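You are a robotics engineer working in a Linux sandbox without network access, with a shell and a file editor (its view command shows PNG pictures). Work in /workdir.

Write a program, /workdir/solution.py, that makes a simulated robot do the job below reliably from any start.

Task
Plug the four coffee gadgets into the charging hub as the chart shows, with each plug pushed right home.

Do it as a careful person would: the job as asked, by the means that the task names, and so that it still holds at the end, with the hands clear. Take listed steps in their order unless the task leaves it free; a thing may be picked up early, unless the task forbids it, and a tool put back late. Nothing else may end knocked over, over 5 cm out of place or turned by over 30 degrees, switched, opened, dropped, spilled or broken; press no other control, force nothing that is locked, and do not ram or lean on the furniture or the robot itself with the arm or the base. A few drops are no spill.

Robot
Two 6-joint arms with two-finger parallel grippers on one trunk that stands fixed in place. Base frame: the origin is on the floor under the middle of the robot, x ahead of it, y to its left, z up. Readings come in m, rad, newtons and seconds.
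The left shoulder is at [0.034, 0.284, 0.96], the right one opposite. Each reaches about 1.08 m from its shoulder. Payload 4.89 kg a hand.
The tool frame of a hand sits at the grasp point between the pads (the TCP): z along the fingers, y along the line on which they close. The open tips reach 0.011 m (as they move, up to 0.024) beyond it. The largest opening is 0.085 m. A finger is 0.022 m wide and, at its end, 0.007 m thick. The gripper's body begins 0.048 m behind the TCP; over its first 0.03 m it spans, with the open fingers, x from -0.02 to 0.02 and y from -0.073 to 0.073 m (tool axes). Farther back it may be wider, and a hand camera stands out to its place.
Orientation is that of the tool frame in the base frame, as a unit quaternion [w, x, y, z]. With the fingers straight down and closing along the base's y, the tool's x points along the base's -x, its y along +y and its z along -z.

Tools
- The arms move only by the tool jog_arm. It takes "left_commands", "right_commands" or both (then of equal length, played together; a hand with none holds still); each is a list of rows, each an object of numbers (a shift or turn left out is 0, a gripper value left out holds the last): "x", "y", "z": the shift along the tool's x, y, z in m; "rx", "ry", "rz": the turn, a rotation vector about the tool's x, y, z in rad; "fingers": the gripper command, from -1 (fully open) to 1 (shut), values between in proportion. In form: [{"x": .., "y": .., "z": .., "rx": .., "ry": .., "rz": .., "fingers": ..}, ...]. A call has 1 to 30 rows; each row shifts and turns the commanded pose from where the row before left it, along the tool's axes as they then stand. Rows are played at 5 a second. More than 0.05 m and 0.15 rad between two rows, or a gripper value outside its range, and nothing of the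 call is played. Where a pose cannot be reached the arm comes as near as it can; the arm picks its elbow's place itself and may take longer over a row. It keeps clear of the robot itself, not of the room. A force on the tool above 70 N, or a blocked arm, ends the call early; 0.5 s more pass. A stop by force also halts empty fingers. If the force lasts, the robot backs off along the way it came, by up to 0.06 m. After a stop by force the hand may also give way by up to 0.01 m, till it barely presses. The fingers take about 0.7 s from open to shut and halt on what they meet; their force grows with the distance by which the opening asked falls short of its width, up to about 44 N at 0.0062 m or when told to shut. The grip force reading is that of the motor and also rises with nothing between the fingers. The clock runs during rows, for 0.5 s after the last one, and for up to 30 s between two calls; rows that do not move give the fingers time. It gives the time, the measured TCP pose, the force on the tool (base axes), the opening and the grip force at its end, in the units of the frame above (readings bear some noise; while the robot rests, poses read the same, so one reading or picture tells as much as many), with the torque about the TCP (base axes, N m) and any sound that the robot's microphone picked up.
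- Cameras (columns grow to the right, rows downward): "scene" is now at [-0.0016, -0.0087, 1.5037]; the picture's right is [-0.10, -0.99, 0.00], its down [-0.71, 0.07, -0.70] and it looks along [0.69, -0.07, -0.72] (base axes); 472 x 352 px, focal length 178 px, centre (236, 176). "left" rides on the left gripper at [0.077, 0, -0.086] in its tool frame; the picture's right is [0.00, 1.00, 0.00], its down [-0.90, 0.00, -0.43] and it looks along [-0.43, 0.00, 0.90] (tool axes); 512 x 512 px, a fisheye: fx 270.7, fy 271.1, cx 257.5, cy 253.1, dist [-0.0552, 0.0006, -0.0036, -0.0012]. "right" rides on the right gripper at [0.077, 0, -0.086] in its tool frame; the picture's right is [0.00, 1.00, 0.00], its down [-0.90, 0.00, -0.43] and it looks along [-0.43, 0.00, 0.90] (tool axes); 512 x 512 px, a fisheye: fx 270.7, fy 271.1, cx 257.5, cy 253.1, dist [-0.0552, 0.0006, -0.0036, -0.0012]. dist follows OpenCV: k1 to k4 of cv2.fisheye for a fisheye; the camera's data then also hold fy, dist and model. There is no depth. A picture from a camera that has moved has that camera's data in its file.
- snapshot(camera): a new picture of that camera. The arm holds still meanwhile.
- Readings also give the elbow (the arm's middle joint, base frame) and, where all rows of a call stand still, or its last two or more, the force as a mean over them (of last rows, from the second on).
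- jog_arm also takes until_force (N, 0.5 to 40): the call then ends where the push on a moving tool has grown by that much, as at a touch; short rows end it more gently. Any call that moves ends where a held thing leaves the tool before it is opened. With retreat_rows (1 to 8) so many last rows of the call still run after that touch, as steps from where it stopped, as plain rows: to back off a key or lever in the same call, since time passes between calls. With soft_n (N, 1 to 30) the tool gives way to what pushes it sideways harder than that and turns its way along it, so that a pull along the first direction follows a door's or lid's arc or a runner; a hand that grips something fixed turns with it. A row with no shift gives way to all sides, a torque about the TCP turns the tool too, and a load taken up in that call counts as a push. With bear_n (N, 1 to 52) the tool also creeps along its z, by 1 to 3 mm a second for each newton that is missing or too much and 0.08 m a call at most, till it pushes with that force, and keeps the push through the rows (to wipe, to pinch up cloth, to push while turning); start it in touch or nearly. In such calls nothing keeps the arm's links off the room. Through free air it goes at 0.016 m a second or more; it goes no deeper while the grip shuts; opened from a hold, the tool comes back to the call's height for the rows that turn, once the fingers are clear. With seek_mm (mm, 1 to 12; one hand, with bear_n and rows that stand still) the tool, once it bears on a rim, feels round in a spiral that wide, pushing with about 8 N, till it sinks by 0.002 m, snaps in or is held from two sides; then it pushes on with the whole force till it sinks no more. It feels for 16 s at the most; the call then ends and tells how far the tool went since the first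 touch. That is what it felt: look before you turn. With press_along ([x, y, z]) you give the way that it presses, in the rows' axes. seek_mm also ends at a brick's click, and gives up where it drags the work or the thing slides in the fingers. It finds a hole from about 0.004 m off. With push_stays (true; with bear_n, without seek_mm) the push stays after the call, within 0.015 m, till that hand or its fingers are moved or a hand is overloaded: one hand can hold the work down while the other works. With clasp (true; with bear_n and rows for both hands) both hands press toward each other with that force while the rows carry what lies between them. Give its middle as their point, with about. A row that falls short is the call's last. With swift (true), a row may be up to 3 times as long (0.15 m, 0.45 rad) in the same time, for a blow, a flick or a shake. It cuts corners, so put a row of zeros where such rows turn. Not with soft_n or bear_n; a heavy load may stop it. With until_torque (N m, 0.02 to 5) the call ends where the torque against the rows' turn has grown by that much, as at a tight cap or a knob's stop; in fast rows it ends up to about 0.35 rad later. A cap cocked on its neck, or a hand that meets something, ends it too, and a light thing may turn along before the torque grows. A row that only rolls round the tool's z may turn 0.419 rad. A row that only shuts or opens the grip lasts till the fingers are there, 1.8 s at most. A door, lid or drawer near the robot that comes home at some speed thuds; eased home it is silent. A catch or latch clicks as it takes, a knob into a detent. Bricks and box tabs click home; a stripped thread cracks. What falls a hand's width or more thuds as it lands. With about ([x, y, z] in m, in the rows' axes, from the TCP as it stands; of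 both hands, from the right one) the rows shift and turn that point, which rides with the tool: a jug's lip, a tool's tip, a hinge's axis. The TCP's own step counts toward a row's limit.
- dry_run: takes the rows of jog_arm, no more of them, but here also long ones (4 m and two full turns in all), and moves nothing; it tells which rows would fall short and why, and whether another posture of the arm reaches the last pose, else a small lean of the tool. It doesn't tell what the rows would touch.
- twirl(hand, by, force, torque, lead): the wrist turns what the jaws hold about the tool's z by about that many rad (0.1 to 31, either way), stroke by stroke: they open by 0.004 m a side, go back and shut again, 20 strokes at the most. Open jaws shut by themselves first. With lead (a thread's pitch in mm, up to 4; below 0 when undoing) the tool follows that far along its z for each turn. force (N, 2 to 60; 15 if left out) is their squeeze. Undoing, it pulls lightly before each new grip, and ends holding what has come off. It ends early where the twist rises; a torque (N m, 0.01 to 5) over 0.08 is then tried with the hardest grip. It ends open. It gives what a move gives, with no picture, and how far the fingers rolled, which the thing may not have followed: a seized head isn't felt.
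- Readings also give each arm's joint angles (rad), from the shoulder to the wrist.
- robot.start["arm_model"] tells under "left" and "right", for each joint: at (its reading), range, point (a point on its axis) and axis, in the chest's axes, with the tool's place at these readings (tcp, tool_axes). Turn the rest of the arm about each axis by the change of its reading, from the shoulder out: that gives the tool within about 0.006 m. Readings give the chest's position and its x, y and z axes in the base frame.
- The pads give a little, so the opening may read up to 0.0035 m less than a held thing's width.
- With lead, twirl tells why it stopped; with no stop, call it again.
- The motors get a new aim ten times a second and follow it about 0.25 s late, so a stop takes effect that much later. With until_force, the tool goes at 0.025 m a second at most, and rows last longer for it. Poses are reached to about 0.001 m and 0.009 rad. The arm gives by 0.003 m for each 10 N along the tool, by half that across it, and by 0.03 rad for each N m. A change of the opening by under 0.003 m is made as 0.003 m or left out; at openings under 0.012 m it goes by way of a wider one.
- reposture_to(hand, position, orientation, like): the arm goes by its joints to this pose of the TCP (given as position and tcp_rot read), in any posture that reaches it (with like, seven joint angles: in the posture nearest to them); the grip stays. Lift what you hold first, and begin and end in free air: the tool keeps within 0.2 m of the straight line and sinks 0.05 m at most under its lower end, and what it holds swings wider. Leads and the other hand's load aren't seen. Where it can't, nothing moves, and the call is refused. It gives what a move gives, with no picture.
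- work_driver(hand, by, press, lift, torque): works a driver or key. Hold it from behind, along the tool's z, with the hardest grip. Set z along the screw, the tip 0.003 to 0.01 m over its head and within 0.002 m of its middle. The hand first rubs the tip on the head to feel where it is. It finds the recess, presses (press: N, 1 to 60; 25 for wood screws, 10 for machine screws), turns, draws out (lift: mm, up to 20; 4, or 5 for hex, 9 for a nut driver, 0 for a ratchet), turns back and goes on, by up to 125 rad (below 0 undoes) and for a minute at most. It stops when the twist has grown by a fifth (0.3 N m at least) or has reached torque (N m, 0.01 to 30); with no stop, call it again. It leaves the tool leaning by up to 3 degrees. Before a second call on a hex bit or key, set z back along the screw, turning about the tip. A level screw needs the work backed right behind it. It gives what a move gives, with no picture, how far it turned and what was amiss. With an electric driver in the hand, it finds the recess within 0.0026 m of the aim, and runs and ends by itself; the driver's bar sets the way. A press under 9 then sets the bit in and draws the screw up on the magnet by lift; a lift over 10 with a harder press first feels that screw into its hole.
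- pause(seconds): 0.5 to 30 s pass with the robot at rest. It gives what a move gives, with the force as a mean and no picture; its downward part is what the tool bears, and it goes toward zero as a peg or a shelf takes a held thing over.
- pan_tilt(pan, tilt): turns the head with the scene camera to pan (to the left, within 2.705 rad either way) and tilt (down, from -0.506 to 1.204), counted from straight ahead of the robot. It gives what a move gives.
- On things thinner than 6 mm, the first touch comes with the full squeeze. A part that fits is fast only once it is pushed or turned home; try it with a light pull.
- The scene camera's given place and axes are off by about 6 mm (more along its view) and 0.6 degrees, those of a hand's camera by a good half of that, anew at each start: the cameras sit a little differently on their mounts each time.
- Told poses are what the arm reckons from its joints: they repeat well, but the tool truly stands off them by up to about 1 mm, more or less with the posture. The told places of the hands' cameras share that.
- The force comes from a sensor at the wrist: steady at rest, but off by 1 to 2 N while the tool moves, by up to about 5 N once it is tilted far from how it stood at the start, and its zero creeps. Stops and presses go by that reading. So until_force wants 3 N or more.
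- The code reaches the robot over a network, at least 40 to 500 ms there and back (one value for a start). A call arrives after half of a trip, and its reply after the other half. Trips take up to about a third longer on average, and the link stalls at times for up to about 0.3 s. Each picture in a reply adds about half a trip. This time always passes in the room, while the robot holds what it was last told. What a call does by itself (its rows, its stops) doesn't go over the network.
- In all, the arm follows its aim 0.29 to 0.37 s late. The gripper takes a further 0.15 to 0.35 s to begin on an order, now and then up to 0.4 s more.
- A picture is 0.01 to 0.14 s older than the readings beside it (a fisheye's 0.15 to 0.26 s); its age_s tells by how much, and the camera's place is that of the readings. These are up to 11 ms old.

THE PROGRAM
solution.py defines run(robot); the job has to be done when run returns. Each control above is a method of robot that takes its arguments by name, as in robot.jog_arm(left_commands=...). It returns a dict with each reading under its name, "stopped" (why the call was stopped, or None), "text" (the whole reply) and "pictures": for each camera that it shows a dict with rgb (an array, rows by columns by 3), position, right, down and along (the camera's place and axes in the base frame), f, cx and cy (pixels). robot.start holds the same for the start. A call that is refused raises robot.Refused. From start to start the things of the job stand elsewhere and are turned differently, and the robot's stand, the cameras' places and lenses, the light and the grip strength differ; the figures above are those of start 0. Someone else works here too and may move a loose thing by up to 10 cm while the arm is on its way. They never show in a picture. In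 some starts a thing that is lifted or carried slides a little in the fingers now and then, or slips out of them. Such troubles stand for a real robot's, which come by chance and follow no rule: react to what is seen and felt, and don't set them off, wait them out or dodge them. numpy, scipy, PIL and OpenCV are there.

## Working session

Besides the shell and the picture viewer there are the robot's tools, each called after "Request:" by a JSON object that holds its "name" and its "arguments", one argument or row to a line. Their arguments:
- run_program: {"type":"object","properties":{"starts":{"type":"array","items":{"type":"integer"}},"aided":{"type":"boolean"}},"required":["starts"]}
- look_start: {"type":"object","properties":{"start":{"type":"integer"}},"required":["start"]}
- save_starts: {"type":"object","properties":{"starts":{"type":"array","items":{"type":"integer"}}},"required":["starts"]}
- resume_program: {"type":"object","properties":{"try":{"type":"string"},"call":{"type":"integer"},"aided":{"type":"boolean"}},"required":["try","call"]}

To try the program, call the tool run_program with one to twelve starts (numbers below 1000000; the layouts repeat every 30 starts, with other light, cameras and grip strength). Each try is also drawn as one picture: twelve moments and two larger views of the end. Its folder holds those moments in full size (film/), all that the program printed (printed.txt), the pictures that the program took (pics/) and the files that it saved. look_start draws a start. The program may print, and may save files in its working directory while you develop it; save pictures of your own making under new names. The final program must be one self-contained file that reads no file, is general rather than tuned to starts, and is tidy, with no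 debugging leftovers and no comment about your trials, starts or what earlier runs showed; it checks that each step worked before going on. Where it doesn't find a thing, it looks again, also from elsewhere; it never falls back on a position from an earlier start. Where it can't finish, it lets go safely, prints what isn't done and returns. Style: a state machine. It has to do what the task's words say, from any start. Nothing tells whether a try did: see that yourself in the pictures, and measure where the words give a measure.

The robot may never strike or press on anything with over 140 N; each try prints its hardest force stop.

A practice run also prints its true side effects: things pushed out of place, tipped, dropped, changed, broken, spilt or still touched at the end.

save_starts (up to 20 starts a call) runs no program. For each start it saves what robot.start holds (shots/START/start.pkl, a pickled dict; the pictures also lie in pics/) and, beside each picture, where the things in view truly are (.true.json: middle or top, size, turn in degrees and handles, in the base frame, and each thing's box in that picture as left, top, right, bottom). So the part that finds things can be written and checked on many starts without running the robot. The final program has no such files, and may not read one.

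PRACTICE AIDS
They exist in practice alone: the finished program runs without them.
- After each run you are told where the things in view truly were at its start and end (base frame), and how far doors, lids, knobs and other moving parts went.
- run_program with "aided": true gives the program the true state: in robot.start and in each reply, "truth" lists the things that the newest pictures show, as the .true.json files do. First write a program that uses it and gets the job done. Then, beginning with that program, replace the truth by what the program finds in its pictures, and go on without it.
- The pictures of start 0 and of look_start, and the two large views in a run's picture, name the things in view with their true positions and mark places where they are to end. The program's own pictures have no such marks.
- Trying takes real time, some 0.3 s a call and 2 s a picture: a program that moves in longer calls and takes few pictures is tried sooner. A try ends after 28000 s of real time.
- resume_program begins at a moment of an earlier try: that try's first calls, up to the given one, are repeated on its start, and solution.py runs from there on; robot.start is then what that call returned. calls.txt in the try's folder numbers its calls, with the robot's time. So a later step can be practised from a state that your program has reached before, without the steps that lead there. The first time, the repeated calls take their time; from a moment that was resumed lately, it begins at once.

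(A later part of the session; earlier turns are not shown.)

View /workdir/tmp/scenes0.png

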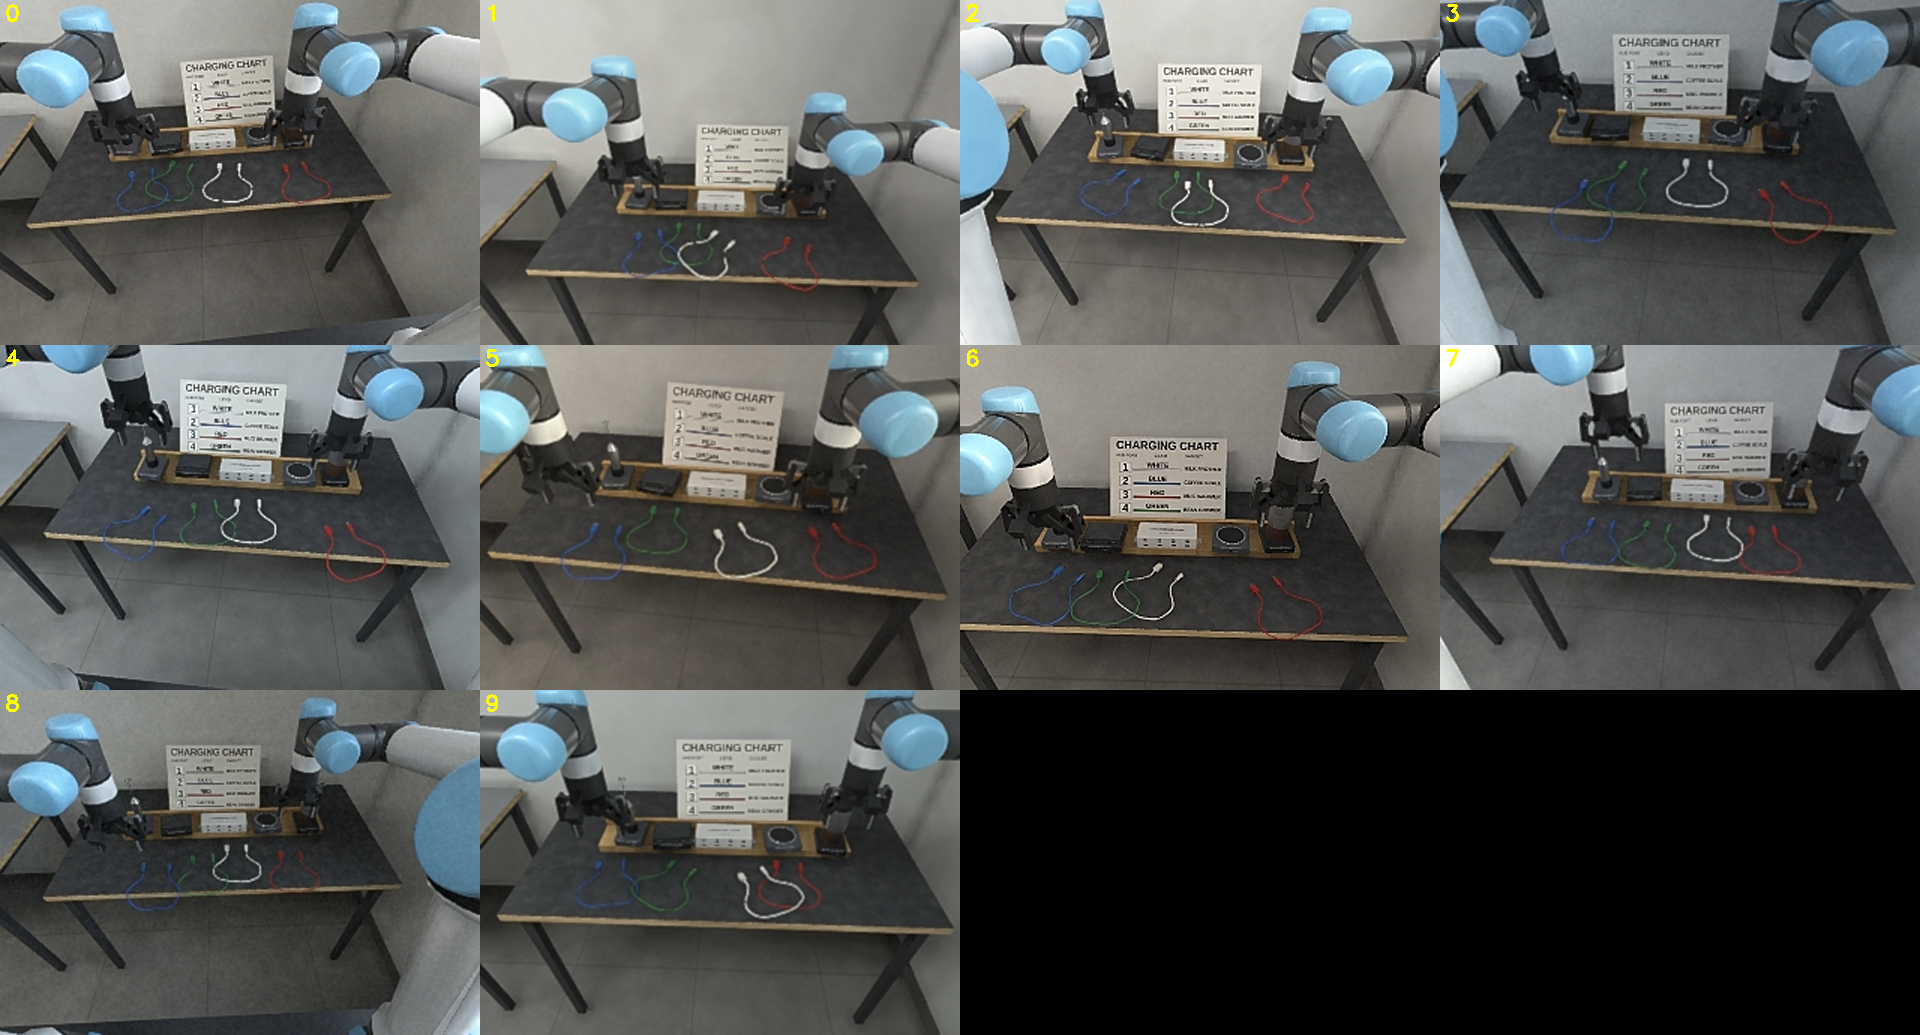

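View /workdir/tmp/scenes1.png

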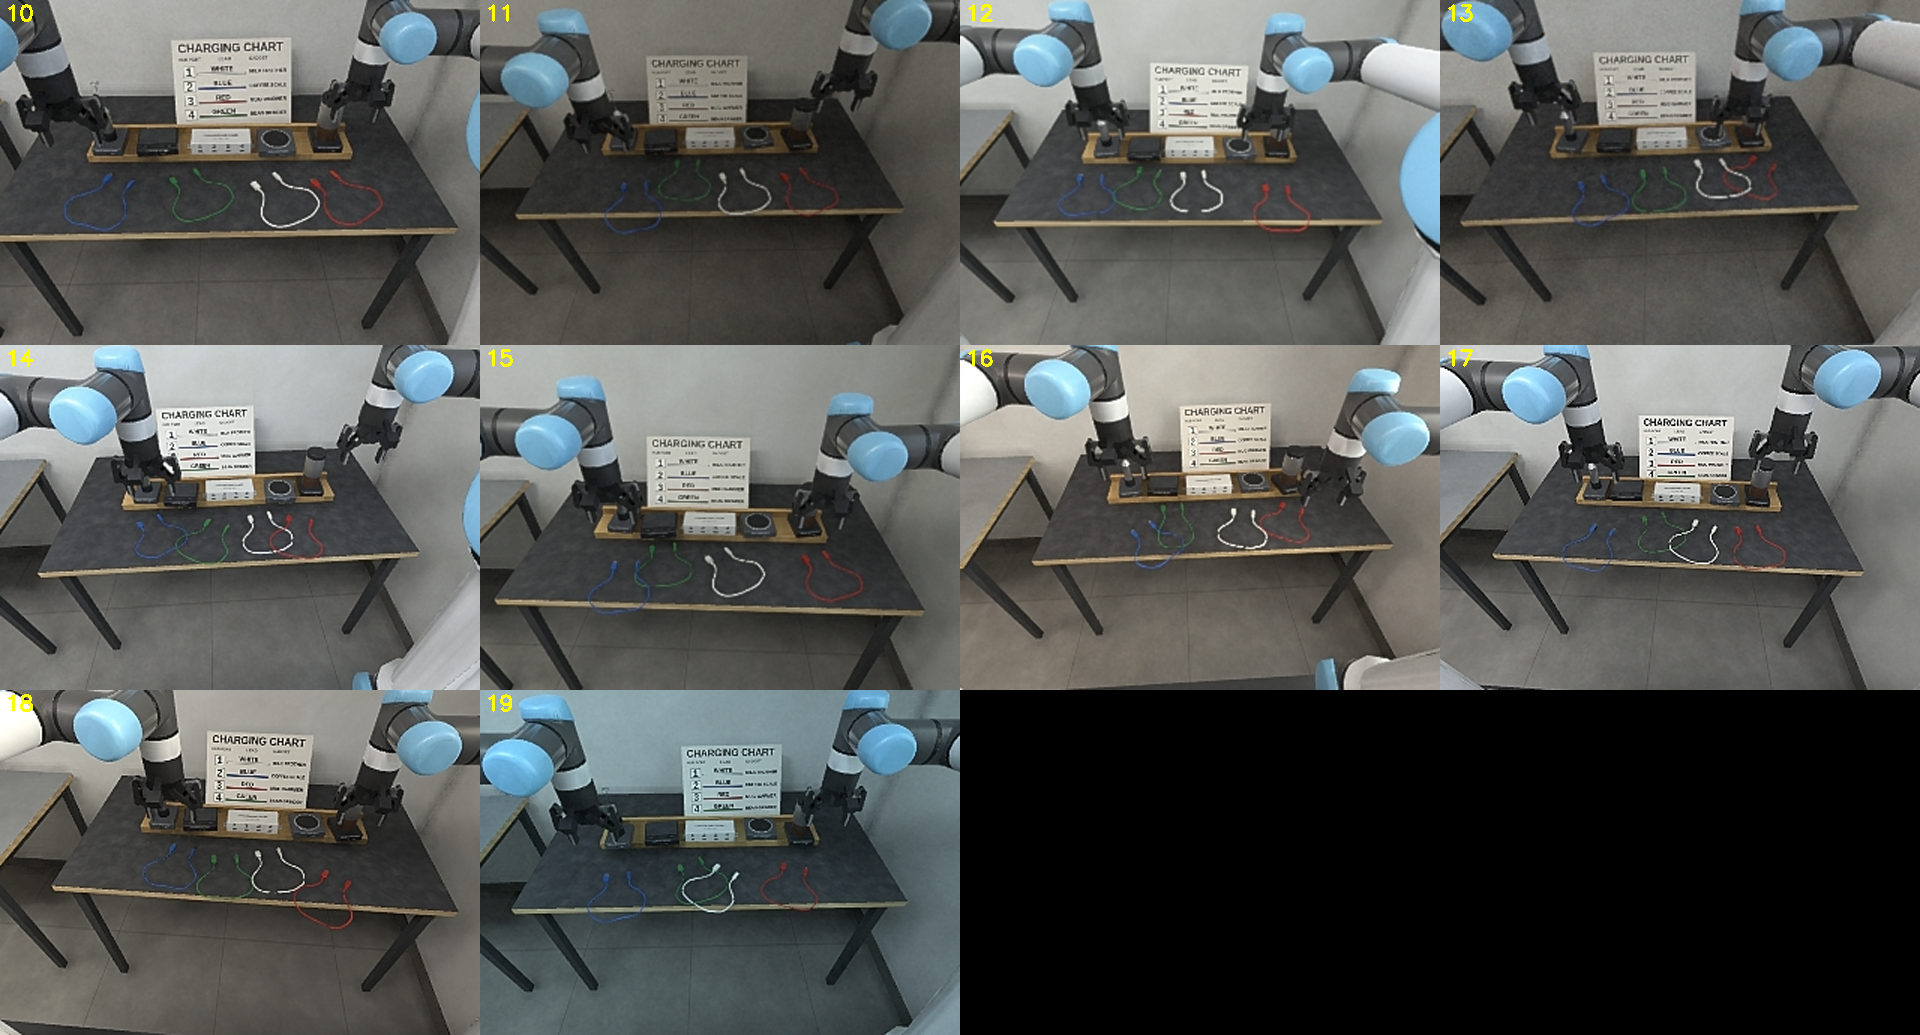

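View /workdir/tmp/scenes2.png

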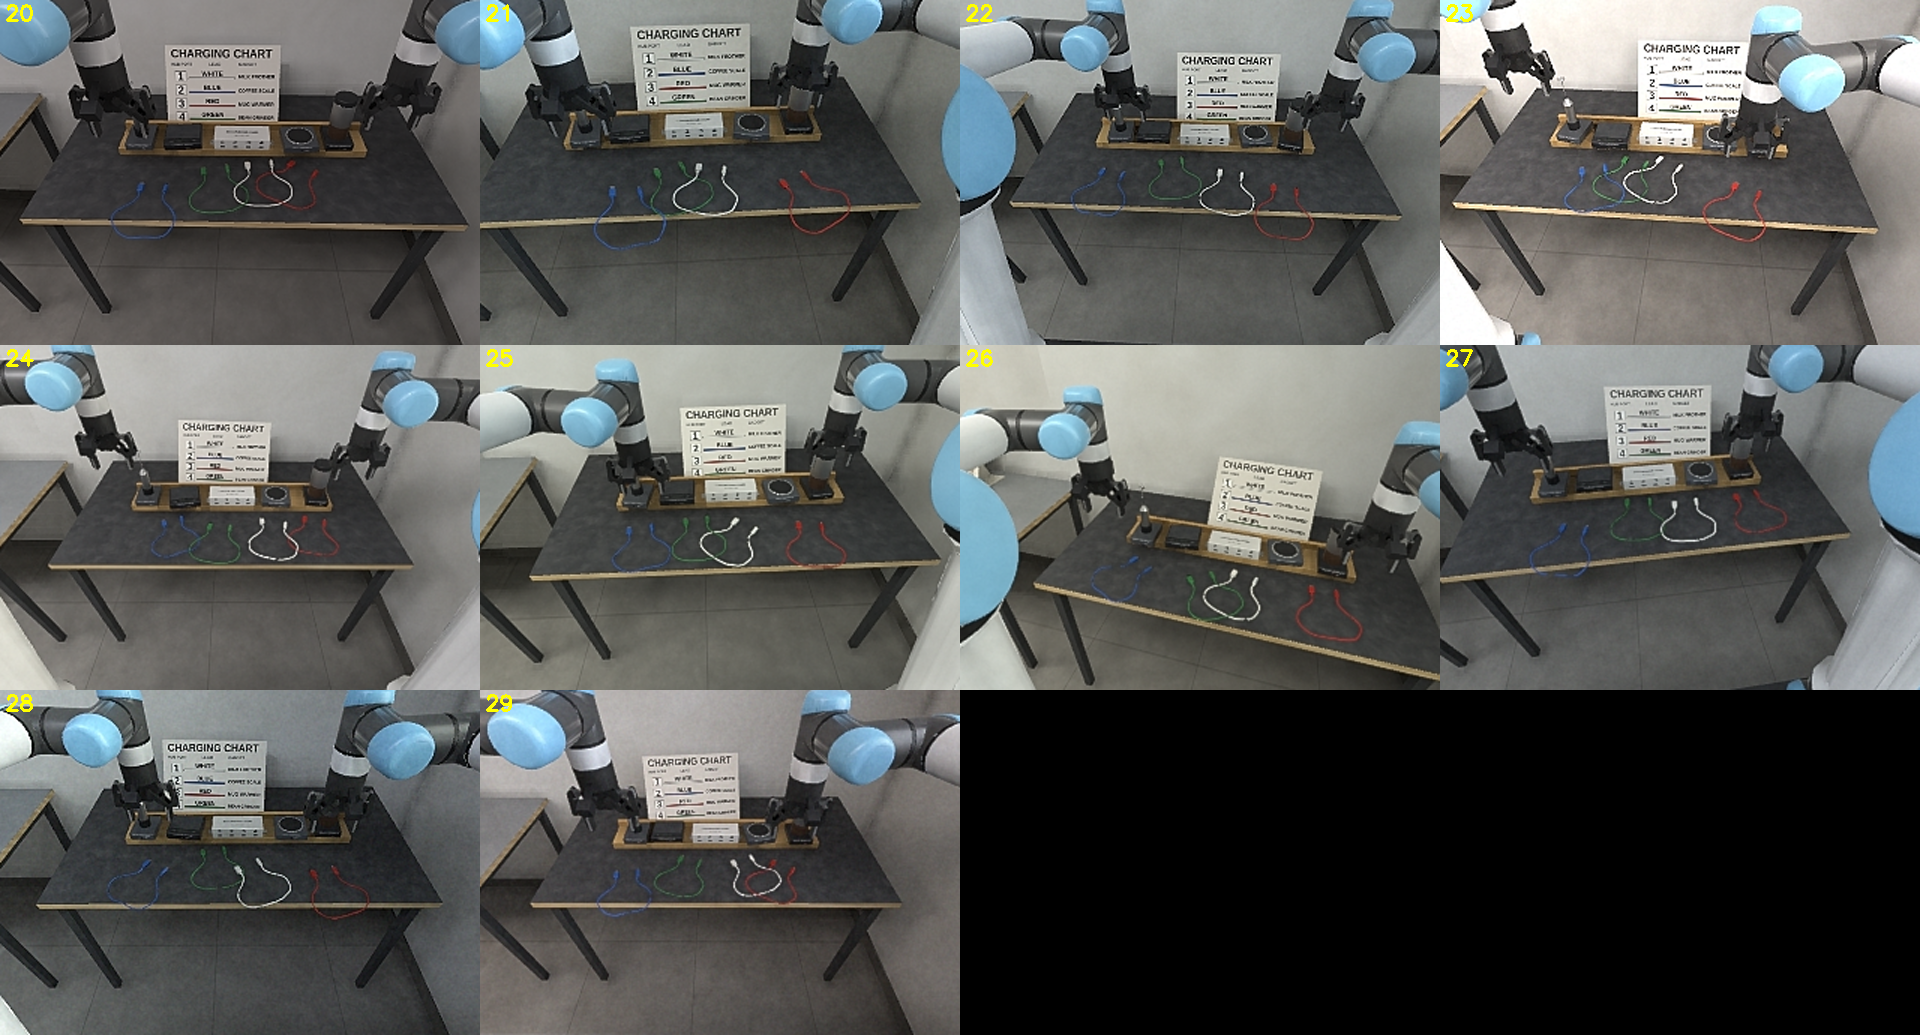

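```bash
cd /workdir && mkdir -p dev && cat > dev/base.py <<'EOF'
import math, time, pickle
import numpy as np
import cv2
from scipy.spatial.transform import Rotation as Rot

def quat_to_mat(q):
    return Rot.from_quat([q[1], q[2], q[3], q[0]]).as_matrix()

DOWN = np.array([[-1.0, 0, 0], [0, 1, 0], [0, 0, -1]])
def tool_rot(yaw=0.0, lean=0.0):
    """fingers down, leaned so that they point ahead by lean, turned by yaw about the vertical"""
    return Rot.from_euler('z', yaw).as_matrix() @ Rot.from_euler('y', -lean).as_matrix() @ DOWN

class Bot:
    def __init__(s, robot):
        s.r = robot; s.last = robot.start; s.n=0
    def pose(s, h):
        return np.array(s.last[h + '_position']), quat_to_mat(s.last[h + '_tcp_rot'])
    def rows(s, p0, R0, p1, R1, step=0.04, astep=0.13, fingers=None):
        rv = Rot.from_matrix(R0.T @ R1).as_rotvec()
        n = max(1, int(math.ceil(np.linalg.norm(p1 - p0) / step)), int(math.ceil(np.linalg.norm(rv) / astep)))
        out = []; R = R0; dR = Rot.from_rotvec(rv / n).as_matrix()
        for i in range(n):
            d = R.T @ (p1 - p0) / n
            row = dict(x=float(d[0]), y=float(d[1]), z=float(d[2]), rx=float(rv[0] / n), ry=float(rv[1] / n), rz=float(rv[2] / n))
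            if fingers is not None: row['fingers'] = float(fingers)
            out.append(row); R = R @ dR
        return out
    def move(s, h, p, R, fingers=None, step=0.04, **kw):
        p0, R0 = s.pose(h)
        rows = s.rows(p0, R0, np.array(p, float), R, step=step, fingers=fingers)
        for i in range(0, len(rows), 30):
            s.last = s.r.jog_arm(**{h + '_commands': rows[i:i + 30]}, **kw)
        q, Q = s.pose(h)
        print('move', h, np.round(p, 4), 'err mm', np.round((q - p) * 1e3, 1), 'rot', np.round(Rot.from_matrix(Q @ R.T).as_rotvec(), 3), s.last['stopped'], list(s.last.get('pictures', {})), 't', s.last['time'])
        return s.last
    def snap(s, c, name):
        r = s.r.snapshot(camera=c)
        pickle.dump(r, open(name + '.pkl', 'wb'))
        return r
EOF
cat dev/base.py > solution.py && cat >> solution.py <<'EOF'

def run(robot):
    b = Bot(robot)
    print(robot.start.keys())
    r = b.move('right', [0.60, -0.35, 1.05], tool_rot(0, 0.3))
    print(r['text'])
    r = b.move('left', [0.72, 0.03, 0.92], tool_rot(0, 0.3))
    r = b.snap('left', 'a0'); print(r['text']); print(r.keys())
    b.move('left', [0.79, 0.02, 0.80], tool_rot(0, 0.6))
    r = b.snap('left', 'a1')
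    for t in r['truth']['things'] if isinstance(r['truth'], dict) else r['truth']: print(t)
    b.move('left', [0.78, 0.20, 0.80], tool_rot(0, 0.6))
    b.snap('left', 'a2')
    b.move('left', [0.78, 0.35, 0.80], tool_rot(0, 0.6))
    b.snap('left', 'a3')
    b.move('left', [0.775, 0.29, 0.78], tool_rot(0, 0.0))
    b.snap('left', 'a4')
    b.move('left', [0.6, 0.35, 1.0], tool_rot(0, 0.0))
    b.move('right', [0.78, -0.18, 0.80], tool_rot(0, 0.6))
    b.snap('right', 'a5')
    b.move('right', [0.78, -0.33, 0.80], tool_rot(0, 0.6))
    b.snap('right', 'a6')
    b.move('right', [0.78, -0.06, 0.78], tool_rot(0, 0.3))
    b.snap('right', 'a7')
    b.move('right', [0.6, -0.35, 1.0], tool_rot(0, 0.0))
    b.snap('scene', 'a8')
EOF
```

```text
(no output)
```

Request:
{"name": "run_program", "arguments": {
  "starts": [0],
  "aided": true
}}

```text
start 0: the program ran to its end; ended at 24 s after 20 calls; force stops 0; side effects: none; picture: runs/004_start0/film.png
truly, at the start (base frame, m): white lead middle [0.666, -0.045, 0.742]; flat white plug middle [0.785, -0.021, 0.745], turned -97.0 degrees; round white plug middle [0.775, -0.1, 0.746], turned -97.0 degrees; blue lead middle [0.663, 0.27, 0.744]; flat blue plug middle [0.773, 0.328, 0.745], turned -80.0 degrees; round blue plug middle [0.784, 0.247, 0.746], turned -84.0 degrees; red lead middle [0.636, -0.336, 0.742]; flat red plug middle [0.748, -0.285, 0.745], turned -85.0 degrees; round red plug middle [0.755, -0.365, 0.746], turned -85.0 degrees; green lead middle [0.697, 0.173, 0.742]; flat green plug middle [0.819, 0.172, 0.745], turned -109.0 degrees; round green plug middle [0.793, 0.097, 0.746], turned -109.0 degrees
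truly, at the end (base frame, m): white lead middle [0.666, -0.045, 0.742]; flat white plug middle [0.785, -0.021, 0.745], turned -97.0 degrees; round white plug middle [0.775, -0.1, 0.746], turned -97.0 degrees; blue lead middle [0.663, 0.27, 0.744]; flat blue plug middle [0.773, 0.328, 0.745], turned -80.0 degrees; round blue plug middle [0.784, 0.247, 0.746], turned -84.0 degrees; red lead middle [0.636, -0.336, 0.742]; flat red plug middle [0.748, -0.285, 0.745], turned -85.0 degrees; round red plug middle [0.755, -0.365, 0.746], turned -85.0 degrees; green lead middle [0.697, 0.173, 0.742]; flat green plug middle [0.819, 0.172, 0.745], turned -109.0 degrees; round green plug middle [0.793, 0.097, 0.746], turned -109.0 degrees; bean grinder middle [0.897, -0.339, 0.86], turned -85.0 degrees; milk frother middle [0.912, 0.351, 0.885], turned -96.0 degrees; coffee scale middle [0.908, 0.193, 0.788], turned -83.0 degrees; mug warmer middle [0.916, -0.198, 0.787], turned -86.0 degrees
'size': [0.017, 0.011, 0.046], 'yaw': -80.0, 'tilt': 90, 'foot_top_z': [0.74, 0.751]}
{'name': 'round blue plug', 'centre': [0.784, 0.247, 0.746], 'size': [0.012, 0.012, 0.046], 'yaw': -84.0, 'tilt': 88, 'foot_top_z': [0.74, 0.753]}
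{'name': 'red lead', 'centre': [0.636, -0.336, 0.742], 'corners': [[0.727, -0.287, 0.745], [0.586, -0.266, 0.742], [0.602, -0.416, 0.742], [0.734, -0.367, 0.746]], 'top_z': 0.746}
{'name': 'flat red plug', 'centre': [0.748, -0.285, 0.745], 'size': [0.017, 0.011, 0.046], 'yaw': -85.0, 'tilt': 90, 'foot_top_z': [0.74, 0.751]}
{'name': 'round red plug', 'centre': [0.755, -0.365, 0.746], 'size': [0.012, 0.012, 0.046], 'yaw': -85.0, 'tilt': 90, 'foot_top_z': [0.74, 0.752]}
{'name': 'green lead', 'centre': [0.697, 0.173, 0.742], 'corners': [[0.688, 0.261, 0.742], [0.634, 0.115, 0.742], [0.773, 0.104, 0.746], [0.8, 0.179, 0.745]], 'top_z': 0.746}
{'name': 'flat green plug', 'centre': [0.819, 0.172, 0.745], 'size': [0.017, 0.011, 0.046], 'yaw': -109.0, 'tilt': 90, 'foot_top_z': [0.74, 0.751]}
{'name': 'round green plug', 'centre': [0.793, 0.097, 0.746], 'size': [0.012, 0.012, 0.046], 'yaw': -109.0, 'tilt': 90, 'foot_top_z': [0.74, 0.752]}
{'name': 'coffee scale', 'centre': [0.908, 0.193, 0.788], 'size': [0.13, 0.115, 0.036], 'yaw': -83.0, 'tilt': 0, 'foot_top_z': [0.77, 0.806]}
{'name': 'mug warmer', 'centre': [0.916, -0.198, 0.787], 'size': [0.12, 0.115, 0.034], 'yaw': -86.0, 'tilt': 0, 'foot_top_z': [0.77, 0.804]}
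{'name': 'milk frother', 'centre': [0.912, 0.351, 0.885], 'size': [0.095, 0.115, 0.23], 'yaw': -96.0, 'tilt': 0, 'foot_top_z': [0.77, 1.0]}
{'name': 'bean grinder', 'centre': [0.897, -0.339, 0.86], 'size': [0.095, 0.115, 0.182], 'yaw': -85.0, 'tilt': 2, 'foot_top_z': [0.767, 0.953]}
move left [0.78 0.2  0.8 ] err mm [ 0.3  0.6 -0.7] rot [-0.    -0.003 -0.006] None [] t 7.9
move left [0.78 0.35 0.8 ] err mm [-1.7 -0.7  0.5] rot [ 0.    -0.003  0.006] None [] t 9.7
move left [0.775 0.29  0.78 ] err mm [-0.1  0.2 -0.1] rot [0.004 0.008 0.006] None [] t 11.7
move left [0.6  0.35 1.  ] err mm [ 0.2  1.  -0.4] rot [ 0.    -0.004 -0.006] None [] t 14.3
move right [ 0.78 -0.18  0.8 ] err mm [ 0.1 -0.1  0.3] rot [-0.002  0.005 -0.007] None [] t 16.9
move right [ 0.78 -0.33  0.8 ] err mm [ 0.3 -0.3 -1.2] rot [ 0.001 -0.007  0.004] None [] t 18.7
move right [ 0.78 -0.06  0.78] err mm [0.6 0.2 1. ] rot [ 0.001  0.001 -0.004] None [] t 21.1
move right [ 0.6  -0.35  1.  ] err mm [ 0.9 -0.5 -0.3] rot [ 0.004 -0.002  0.002] None [] t 24.2
```

```bash
cd /workdir && ls -R runs/004_start0 | head -60; head -c 4500 runs/004_start0/printed.txt; cat runs/004_start0/calls.txt | cut -c1-150
```

```text
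runs/004_start0:
a0.pkl
a1.pkl
a2.pkl
a3.pkl
a4.pkl
a5.pkl
a6.pkl
a7.pkl
a8.pkl
calls.txt
film
film.png
pics
printed.txt
solution.py

runs/004_start0/film:
00_0s.png
01_6s.png
02_6s.png
03_12s.png
04_12s.png
05_17s.png
06_17s.png
07_24s.png
08_24s.png
09_24s.png
10_24s.png
11_24s.png

runs/004_start0/pics:
000_left.json
000_left.png
000_right.json
000_right.png
000_scene.json
000_scene.png
003_left.json
003_left.png
006_left.json
006_left.png
008_left.json
008_left.png
010_left.json
010_left.png
013_left.json
013_left.png
017_right.json
017_right.png
019_right.json
019_right.png
021_right.json
021_right.png
024_scene.json
024_scene.png
dict_keys(['stopped', 'text', 'time', 'left_position', 'left_tcp_rot', 'left_ft_force', 'left_moment', 'left_width', 'left_finger_force', 'left_joint angles', 'left_elbow', 'right_position', 'right_tcp_rot', 'right_ft_force', 'right_moment', 'right_width', 'right_finger_force', 'right_joint angles', 'right_elbow', 'chest position', 'chest axes', 'head pan, tilt', 'truth', 'pictures', 'arm_model'])
move right [ 0.6  -0.35  1.05] err mm [-0.3 -0.6  0.6] rot [-0.001 -0.001  0.004] None [] t 1.8
time: 1.8
left_position: [0.5259, 0.1941, 1.081]
left_tcp_rot: [0.0, 0.0, 1.0, 0.0]
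left_ft_force: [-0.2, 0.1, 0.0]
left_moment: [-0.02, -0.04, 0.0]
left_width: 0.0851
left_finger_force: 0.1
left_joint angles: [0.19, 0.03, 0.0, 1.698, 1.73, 1.571, 0.19]
left_elbow: [0.0708, 0.4108, 1.3851]
right_position: [0.5997, -0.3506, 1.0506]
right_tcp_rot: [0.15, -0.002, 0.989, 0.0]
right_ft_force: [-2.2, -1.1, 1.5]
right_moment: [0.14, -0.25, 0.06]
right_width: 0.0851
right_finger_force: 0.1
right_joint angles: [-0.14, -0.024, 0.0, 1.941, 2.213, 1.529, -0.136]
right_elbow: [0.0501, -0.4119, 1.3849]
right joints allow a turn about the tool's z of: [3.142, -2.793]
chest position: [0.0001, 0.0001, 0.96]
chest axes: [[1.0, 0.0, 0.0], [0.0, 1.0, 0.0], [0.0, 0.0, 1.0]]
head pan, tilt: [-0.103, 0.799]
move left [0.72 0.03 0.92] err mm [-0.2  0.   0. ] rot [-0.003  0.005  0.004] None [] t 4.2
taken
dict_keys(['stopped', 'text', 'taken', 'truth', 'pictures'])
move left [0.79 0.02 0.8 ] err mm [ 0.6 -0.3  1.4] rot [-0.001 -0.005 -0.004] None [] t 5.9
{'name': 'white lead', 'centre': [0.666, -0.045, 0.742], 'corners': [[0.639, 0.039, 0.742], [0.616, -0.116, 0.742], [0.754, -0.097, 0.746], [0.764, -0.018, 0.745]], 'top_z': 0.746}
{'name': 'flat white plug', 'centre': [0.785, -0.021, 0.745], 'size': [0.017, 0.011, 0.046], 'yaw': -97.0, 'tilt': 90, 'foot_top_z': [0.74, 0.751]}
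{'name': 'round white plug', 'centre': [0.775, -0.1, 0.746], 'size': [0.012, 0.012, 0.046], 'yaw': -97.0, 'tilt': 90, 'foot_top_z': [0.74, 0.752]}
{'name': 'blue lead', 'centre': [0.663, 0.27, 0.744], 'corners': [[0.753, 0.324, 0.745], [0.605, 0.327, 0.742], [0.624, 0.192, 0.746], [0.763, 0.244, 0.747]], 'top_z': 0.747}
{'name': 'flat blue plug', 'centre': [0.773, 0.328, 0.745], 'size': [0.017, 0.011, 0.046], 'yaw': -80.0, 'tilt': 90, 'foot_top_z': [0.74, 0.751]}
{'name': 'round blue plug', 'centre': [0.784, 0.247, 0.746], 'size': [0.012, 0.012, 0.046], 'yaw': -84.0, 'tilt': 88, 'foot_top_z': [0.74, 0.753]}
{'name': 'red lead', 'centre': [0.636, -0.336, 0.742], 'corners': [[0.727, -0.287, 0.745], [0.586, -0.266, 0.742], [0.602, -0.416, 0.742], [0.734, -0.367, 0.746]], 'top_z': 0.746}
{'name': 'flat red plug', 'centre': [0.748, -0.285, 0.745], 'size': [0.017, 0.011, 0.046], 'yaw': -85.0, 'tilt': 90, 'foot_top_z': [0.74, 0.751]}
{'name': 'round red plug', 'centre': [0.755, -0.365, 0.746], 'size': [0.012, 0.012, 0.046], 'yaw': -85.0, 'tilt': 90, 'foot_top_z': [0.74, 0.752]}
{'name': 'green lead', 'centre': [0.697, 0.173, 0.742], 'corners': [[0.688, 0.261, 0.742], [0.634, 0.115, 0.742], [0.773, 0.104, 0.746], [0.8, 0.179, 0.745]], 'top_z': 0.746}
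{'name': 'flat green plug', 'centre': [0.819, 0.172, 0.745], 'size': [0.017, 0.011, 0.046], 'yaw': -109.0, 'tilt': 90, 'foot_top_z': [0.74, 0.751]}
{'name': 'round green plug', 'centre': [0.793, 0.097, 0.746], 'size': [0.012, 0.012, 0.046], 'yaw': -109.0, 'tilt': 90, 'foot_top_z': [0.74, 0.752]}
{'name': 'coffee scale', 'centre': [0.908, 0.193, 0.788], 'size': [0.13, 0.115, 0.036], 'yaw': -83.0, 'tilt': 0, 'foot_top_z': [0.77, 0.806]}
{'name': 'mug warmer', 'centre': [0.916, -0.198, 0.787], 'size': [0.12, 0.115, 0.034], 'yaw': -86.0, 'tilt': 0, 'foot_top_z': [0.77, 0.804]}
{'name': 'milk frother', 'centre': [0.912, 0.351, 0.885], 'size': [0.095, 0.115, 0.23], 'yaw': -96.0, 'tilt': 0, 'foot_top_z': [0.77, 1.0]}
{'name': 'bean grinder', 'centre': [0.897, -0.339, 0.86], 'size': [0.095, 0.115, 0.182], 'yaw': -85.0, 'tilt': 2, 'foot_top_z': [0.767, 0.953]}
move left [0.78 0.2  0.8 ] err mm [ 0.3  0.6 -0.7] rot [-0.    -0.003 -0.006] None [] t 7.9
move left [0.78 0.35 0.8 ] err mm [-1.7 -0.7  0.5] rot [ 0.    -0.003  0.006] None [] t 9.7
move left [0.775 0.29  0.78 ] err mm [-0.1  0.2 -0.1] rot [0.004 0.008 0.006] None [] t 11.7
move left [0.6  0.35 1.  ] err mm [ 0.2  1.  -0.4] rot [ 0.    -0.004 -0.006] None [] t 14.3
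move right [ 0.78 -0.18  0.8 ] err mm [ 0.1 -0.1  0.3] rot [-0.002  0.005 -0.007] None [] t 16.9
move right [ 0.78 -0.33  0.8 ] er1 1.8 s jog_arm
2 4.2 s jog_arm
3 4.3 s snapshot
4 5.9 s jog_arm
5 6.0 s snapshot
6 7.9 s jog_arm
7 8.0 s snapshot
8 9.7 s jog_arm
9 9.8 s snapshot
10 11.7 s jog_arm
11 11.8 s snapshot
12 14.3 s jog_arm
13 16.9 s jog_arm
14 17.0 s snapshot
15 18.7 s jog_arm
16 18.8 s snapshot
17 21.1 s jog_arm
18 21.2 s snapshot
19 24.2 s jog_arm
20 24.4 s snapshot
```

```bash
cd /workdir && cat > dev/mont.py <<'EOF'
import sys,pickle,numpy as np,cv2
def load(f):
    if f.endswith('.pkl'):
        d=pickle.load(open(f,'rb')); p=d['pictures'] if 'pictures' in d else {'a':d}
        return list(p.values())[0]['rgb'][...,::-1]
    return cv2.imread(f)
# usage: mont.py out cols scale x0,y0,x1,y1 files...
out,cols,sc,box=sys.argv[1],int(sys.argv[2]),float(sys.argv[3]),[int(v) for v in sys.argv[4].split(',')]
ims=[]
for f in sys.argv[5:]:
    im=load(f)[box[1]:box[3],box[0]:box[2]]
    im=cv2.resize(im,None,fx=sc,fy=sc,interpolation=cv2.INTER_CUBIC).copy()
    cv2.putText(im,f.split('/')[-1][:-4],(5,18),0,0.5,(0,255,255),1)
    ims.append(im)
while len(ims)%cols: ims.append(np.zeros_like(ims[0]))
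cv2.imwrite(out,np.vstack([np.hstack(ims[i:i+cols]) for i in range(0,len(ims),cols)]))
EOF
R=runs/004_start0; python3 dev/mont.py tmp/m.png 2 1.8 0,0,512,512 $R/a0.pkl $R/a1.pkl $R/a2.pkl $R/a3.pkl;  python3 dev/mont.py tmp/m2.png 2 1.8 0,0,512,512 $R/a4.pkl $R/a5.pkl $R/a6.pkl $R/a7.pkl
```

```text
(no output)
```

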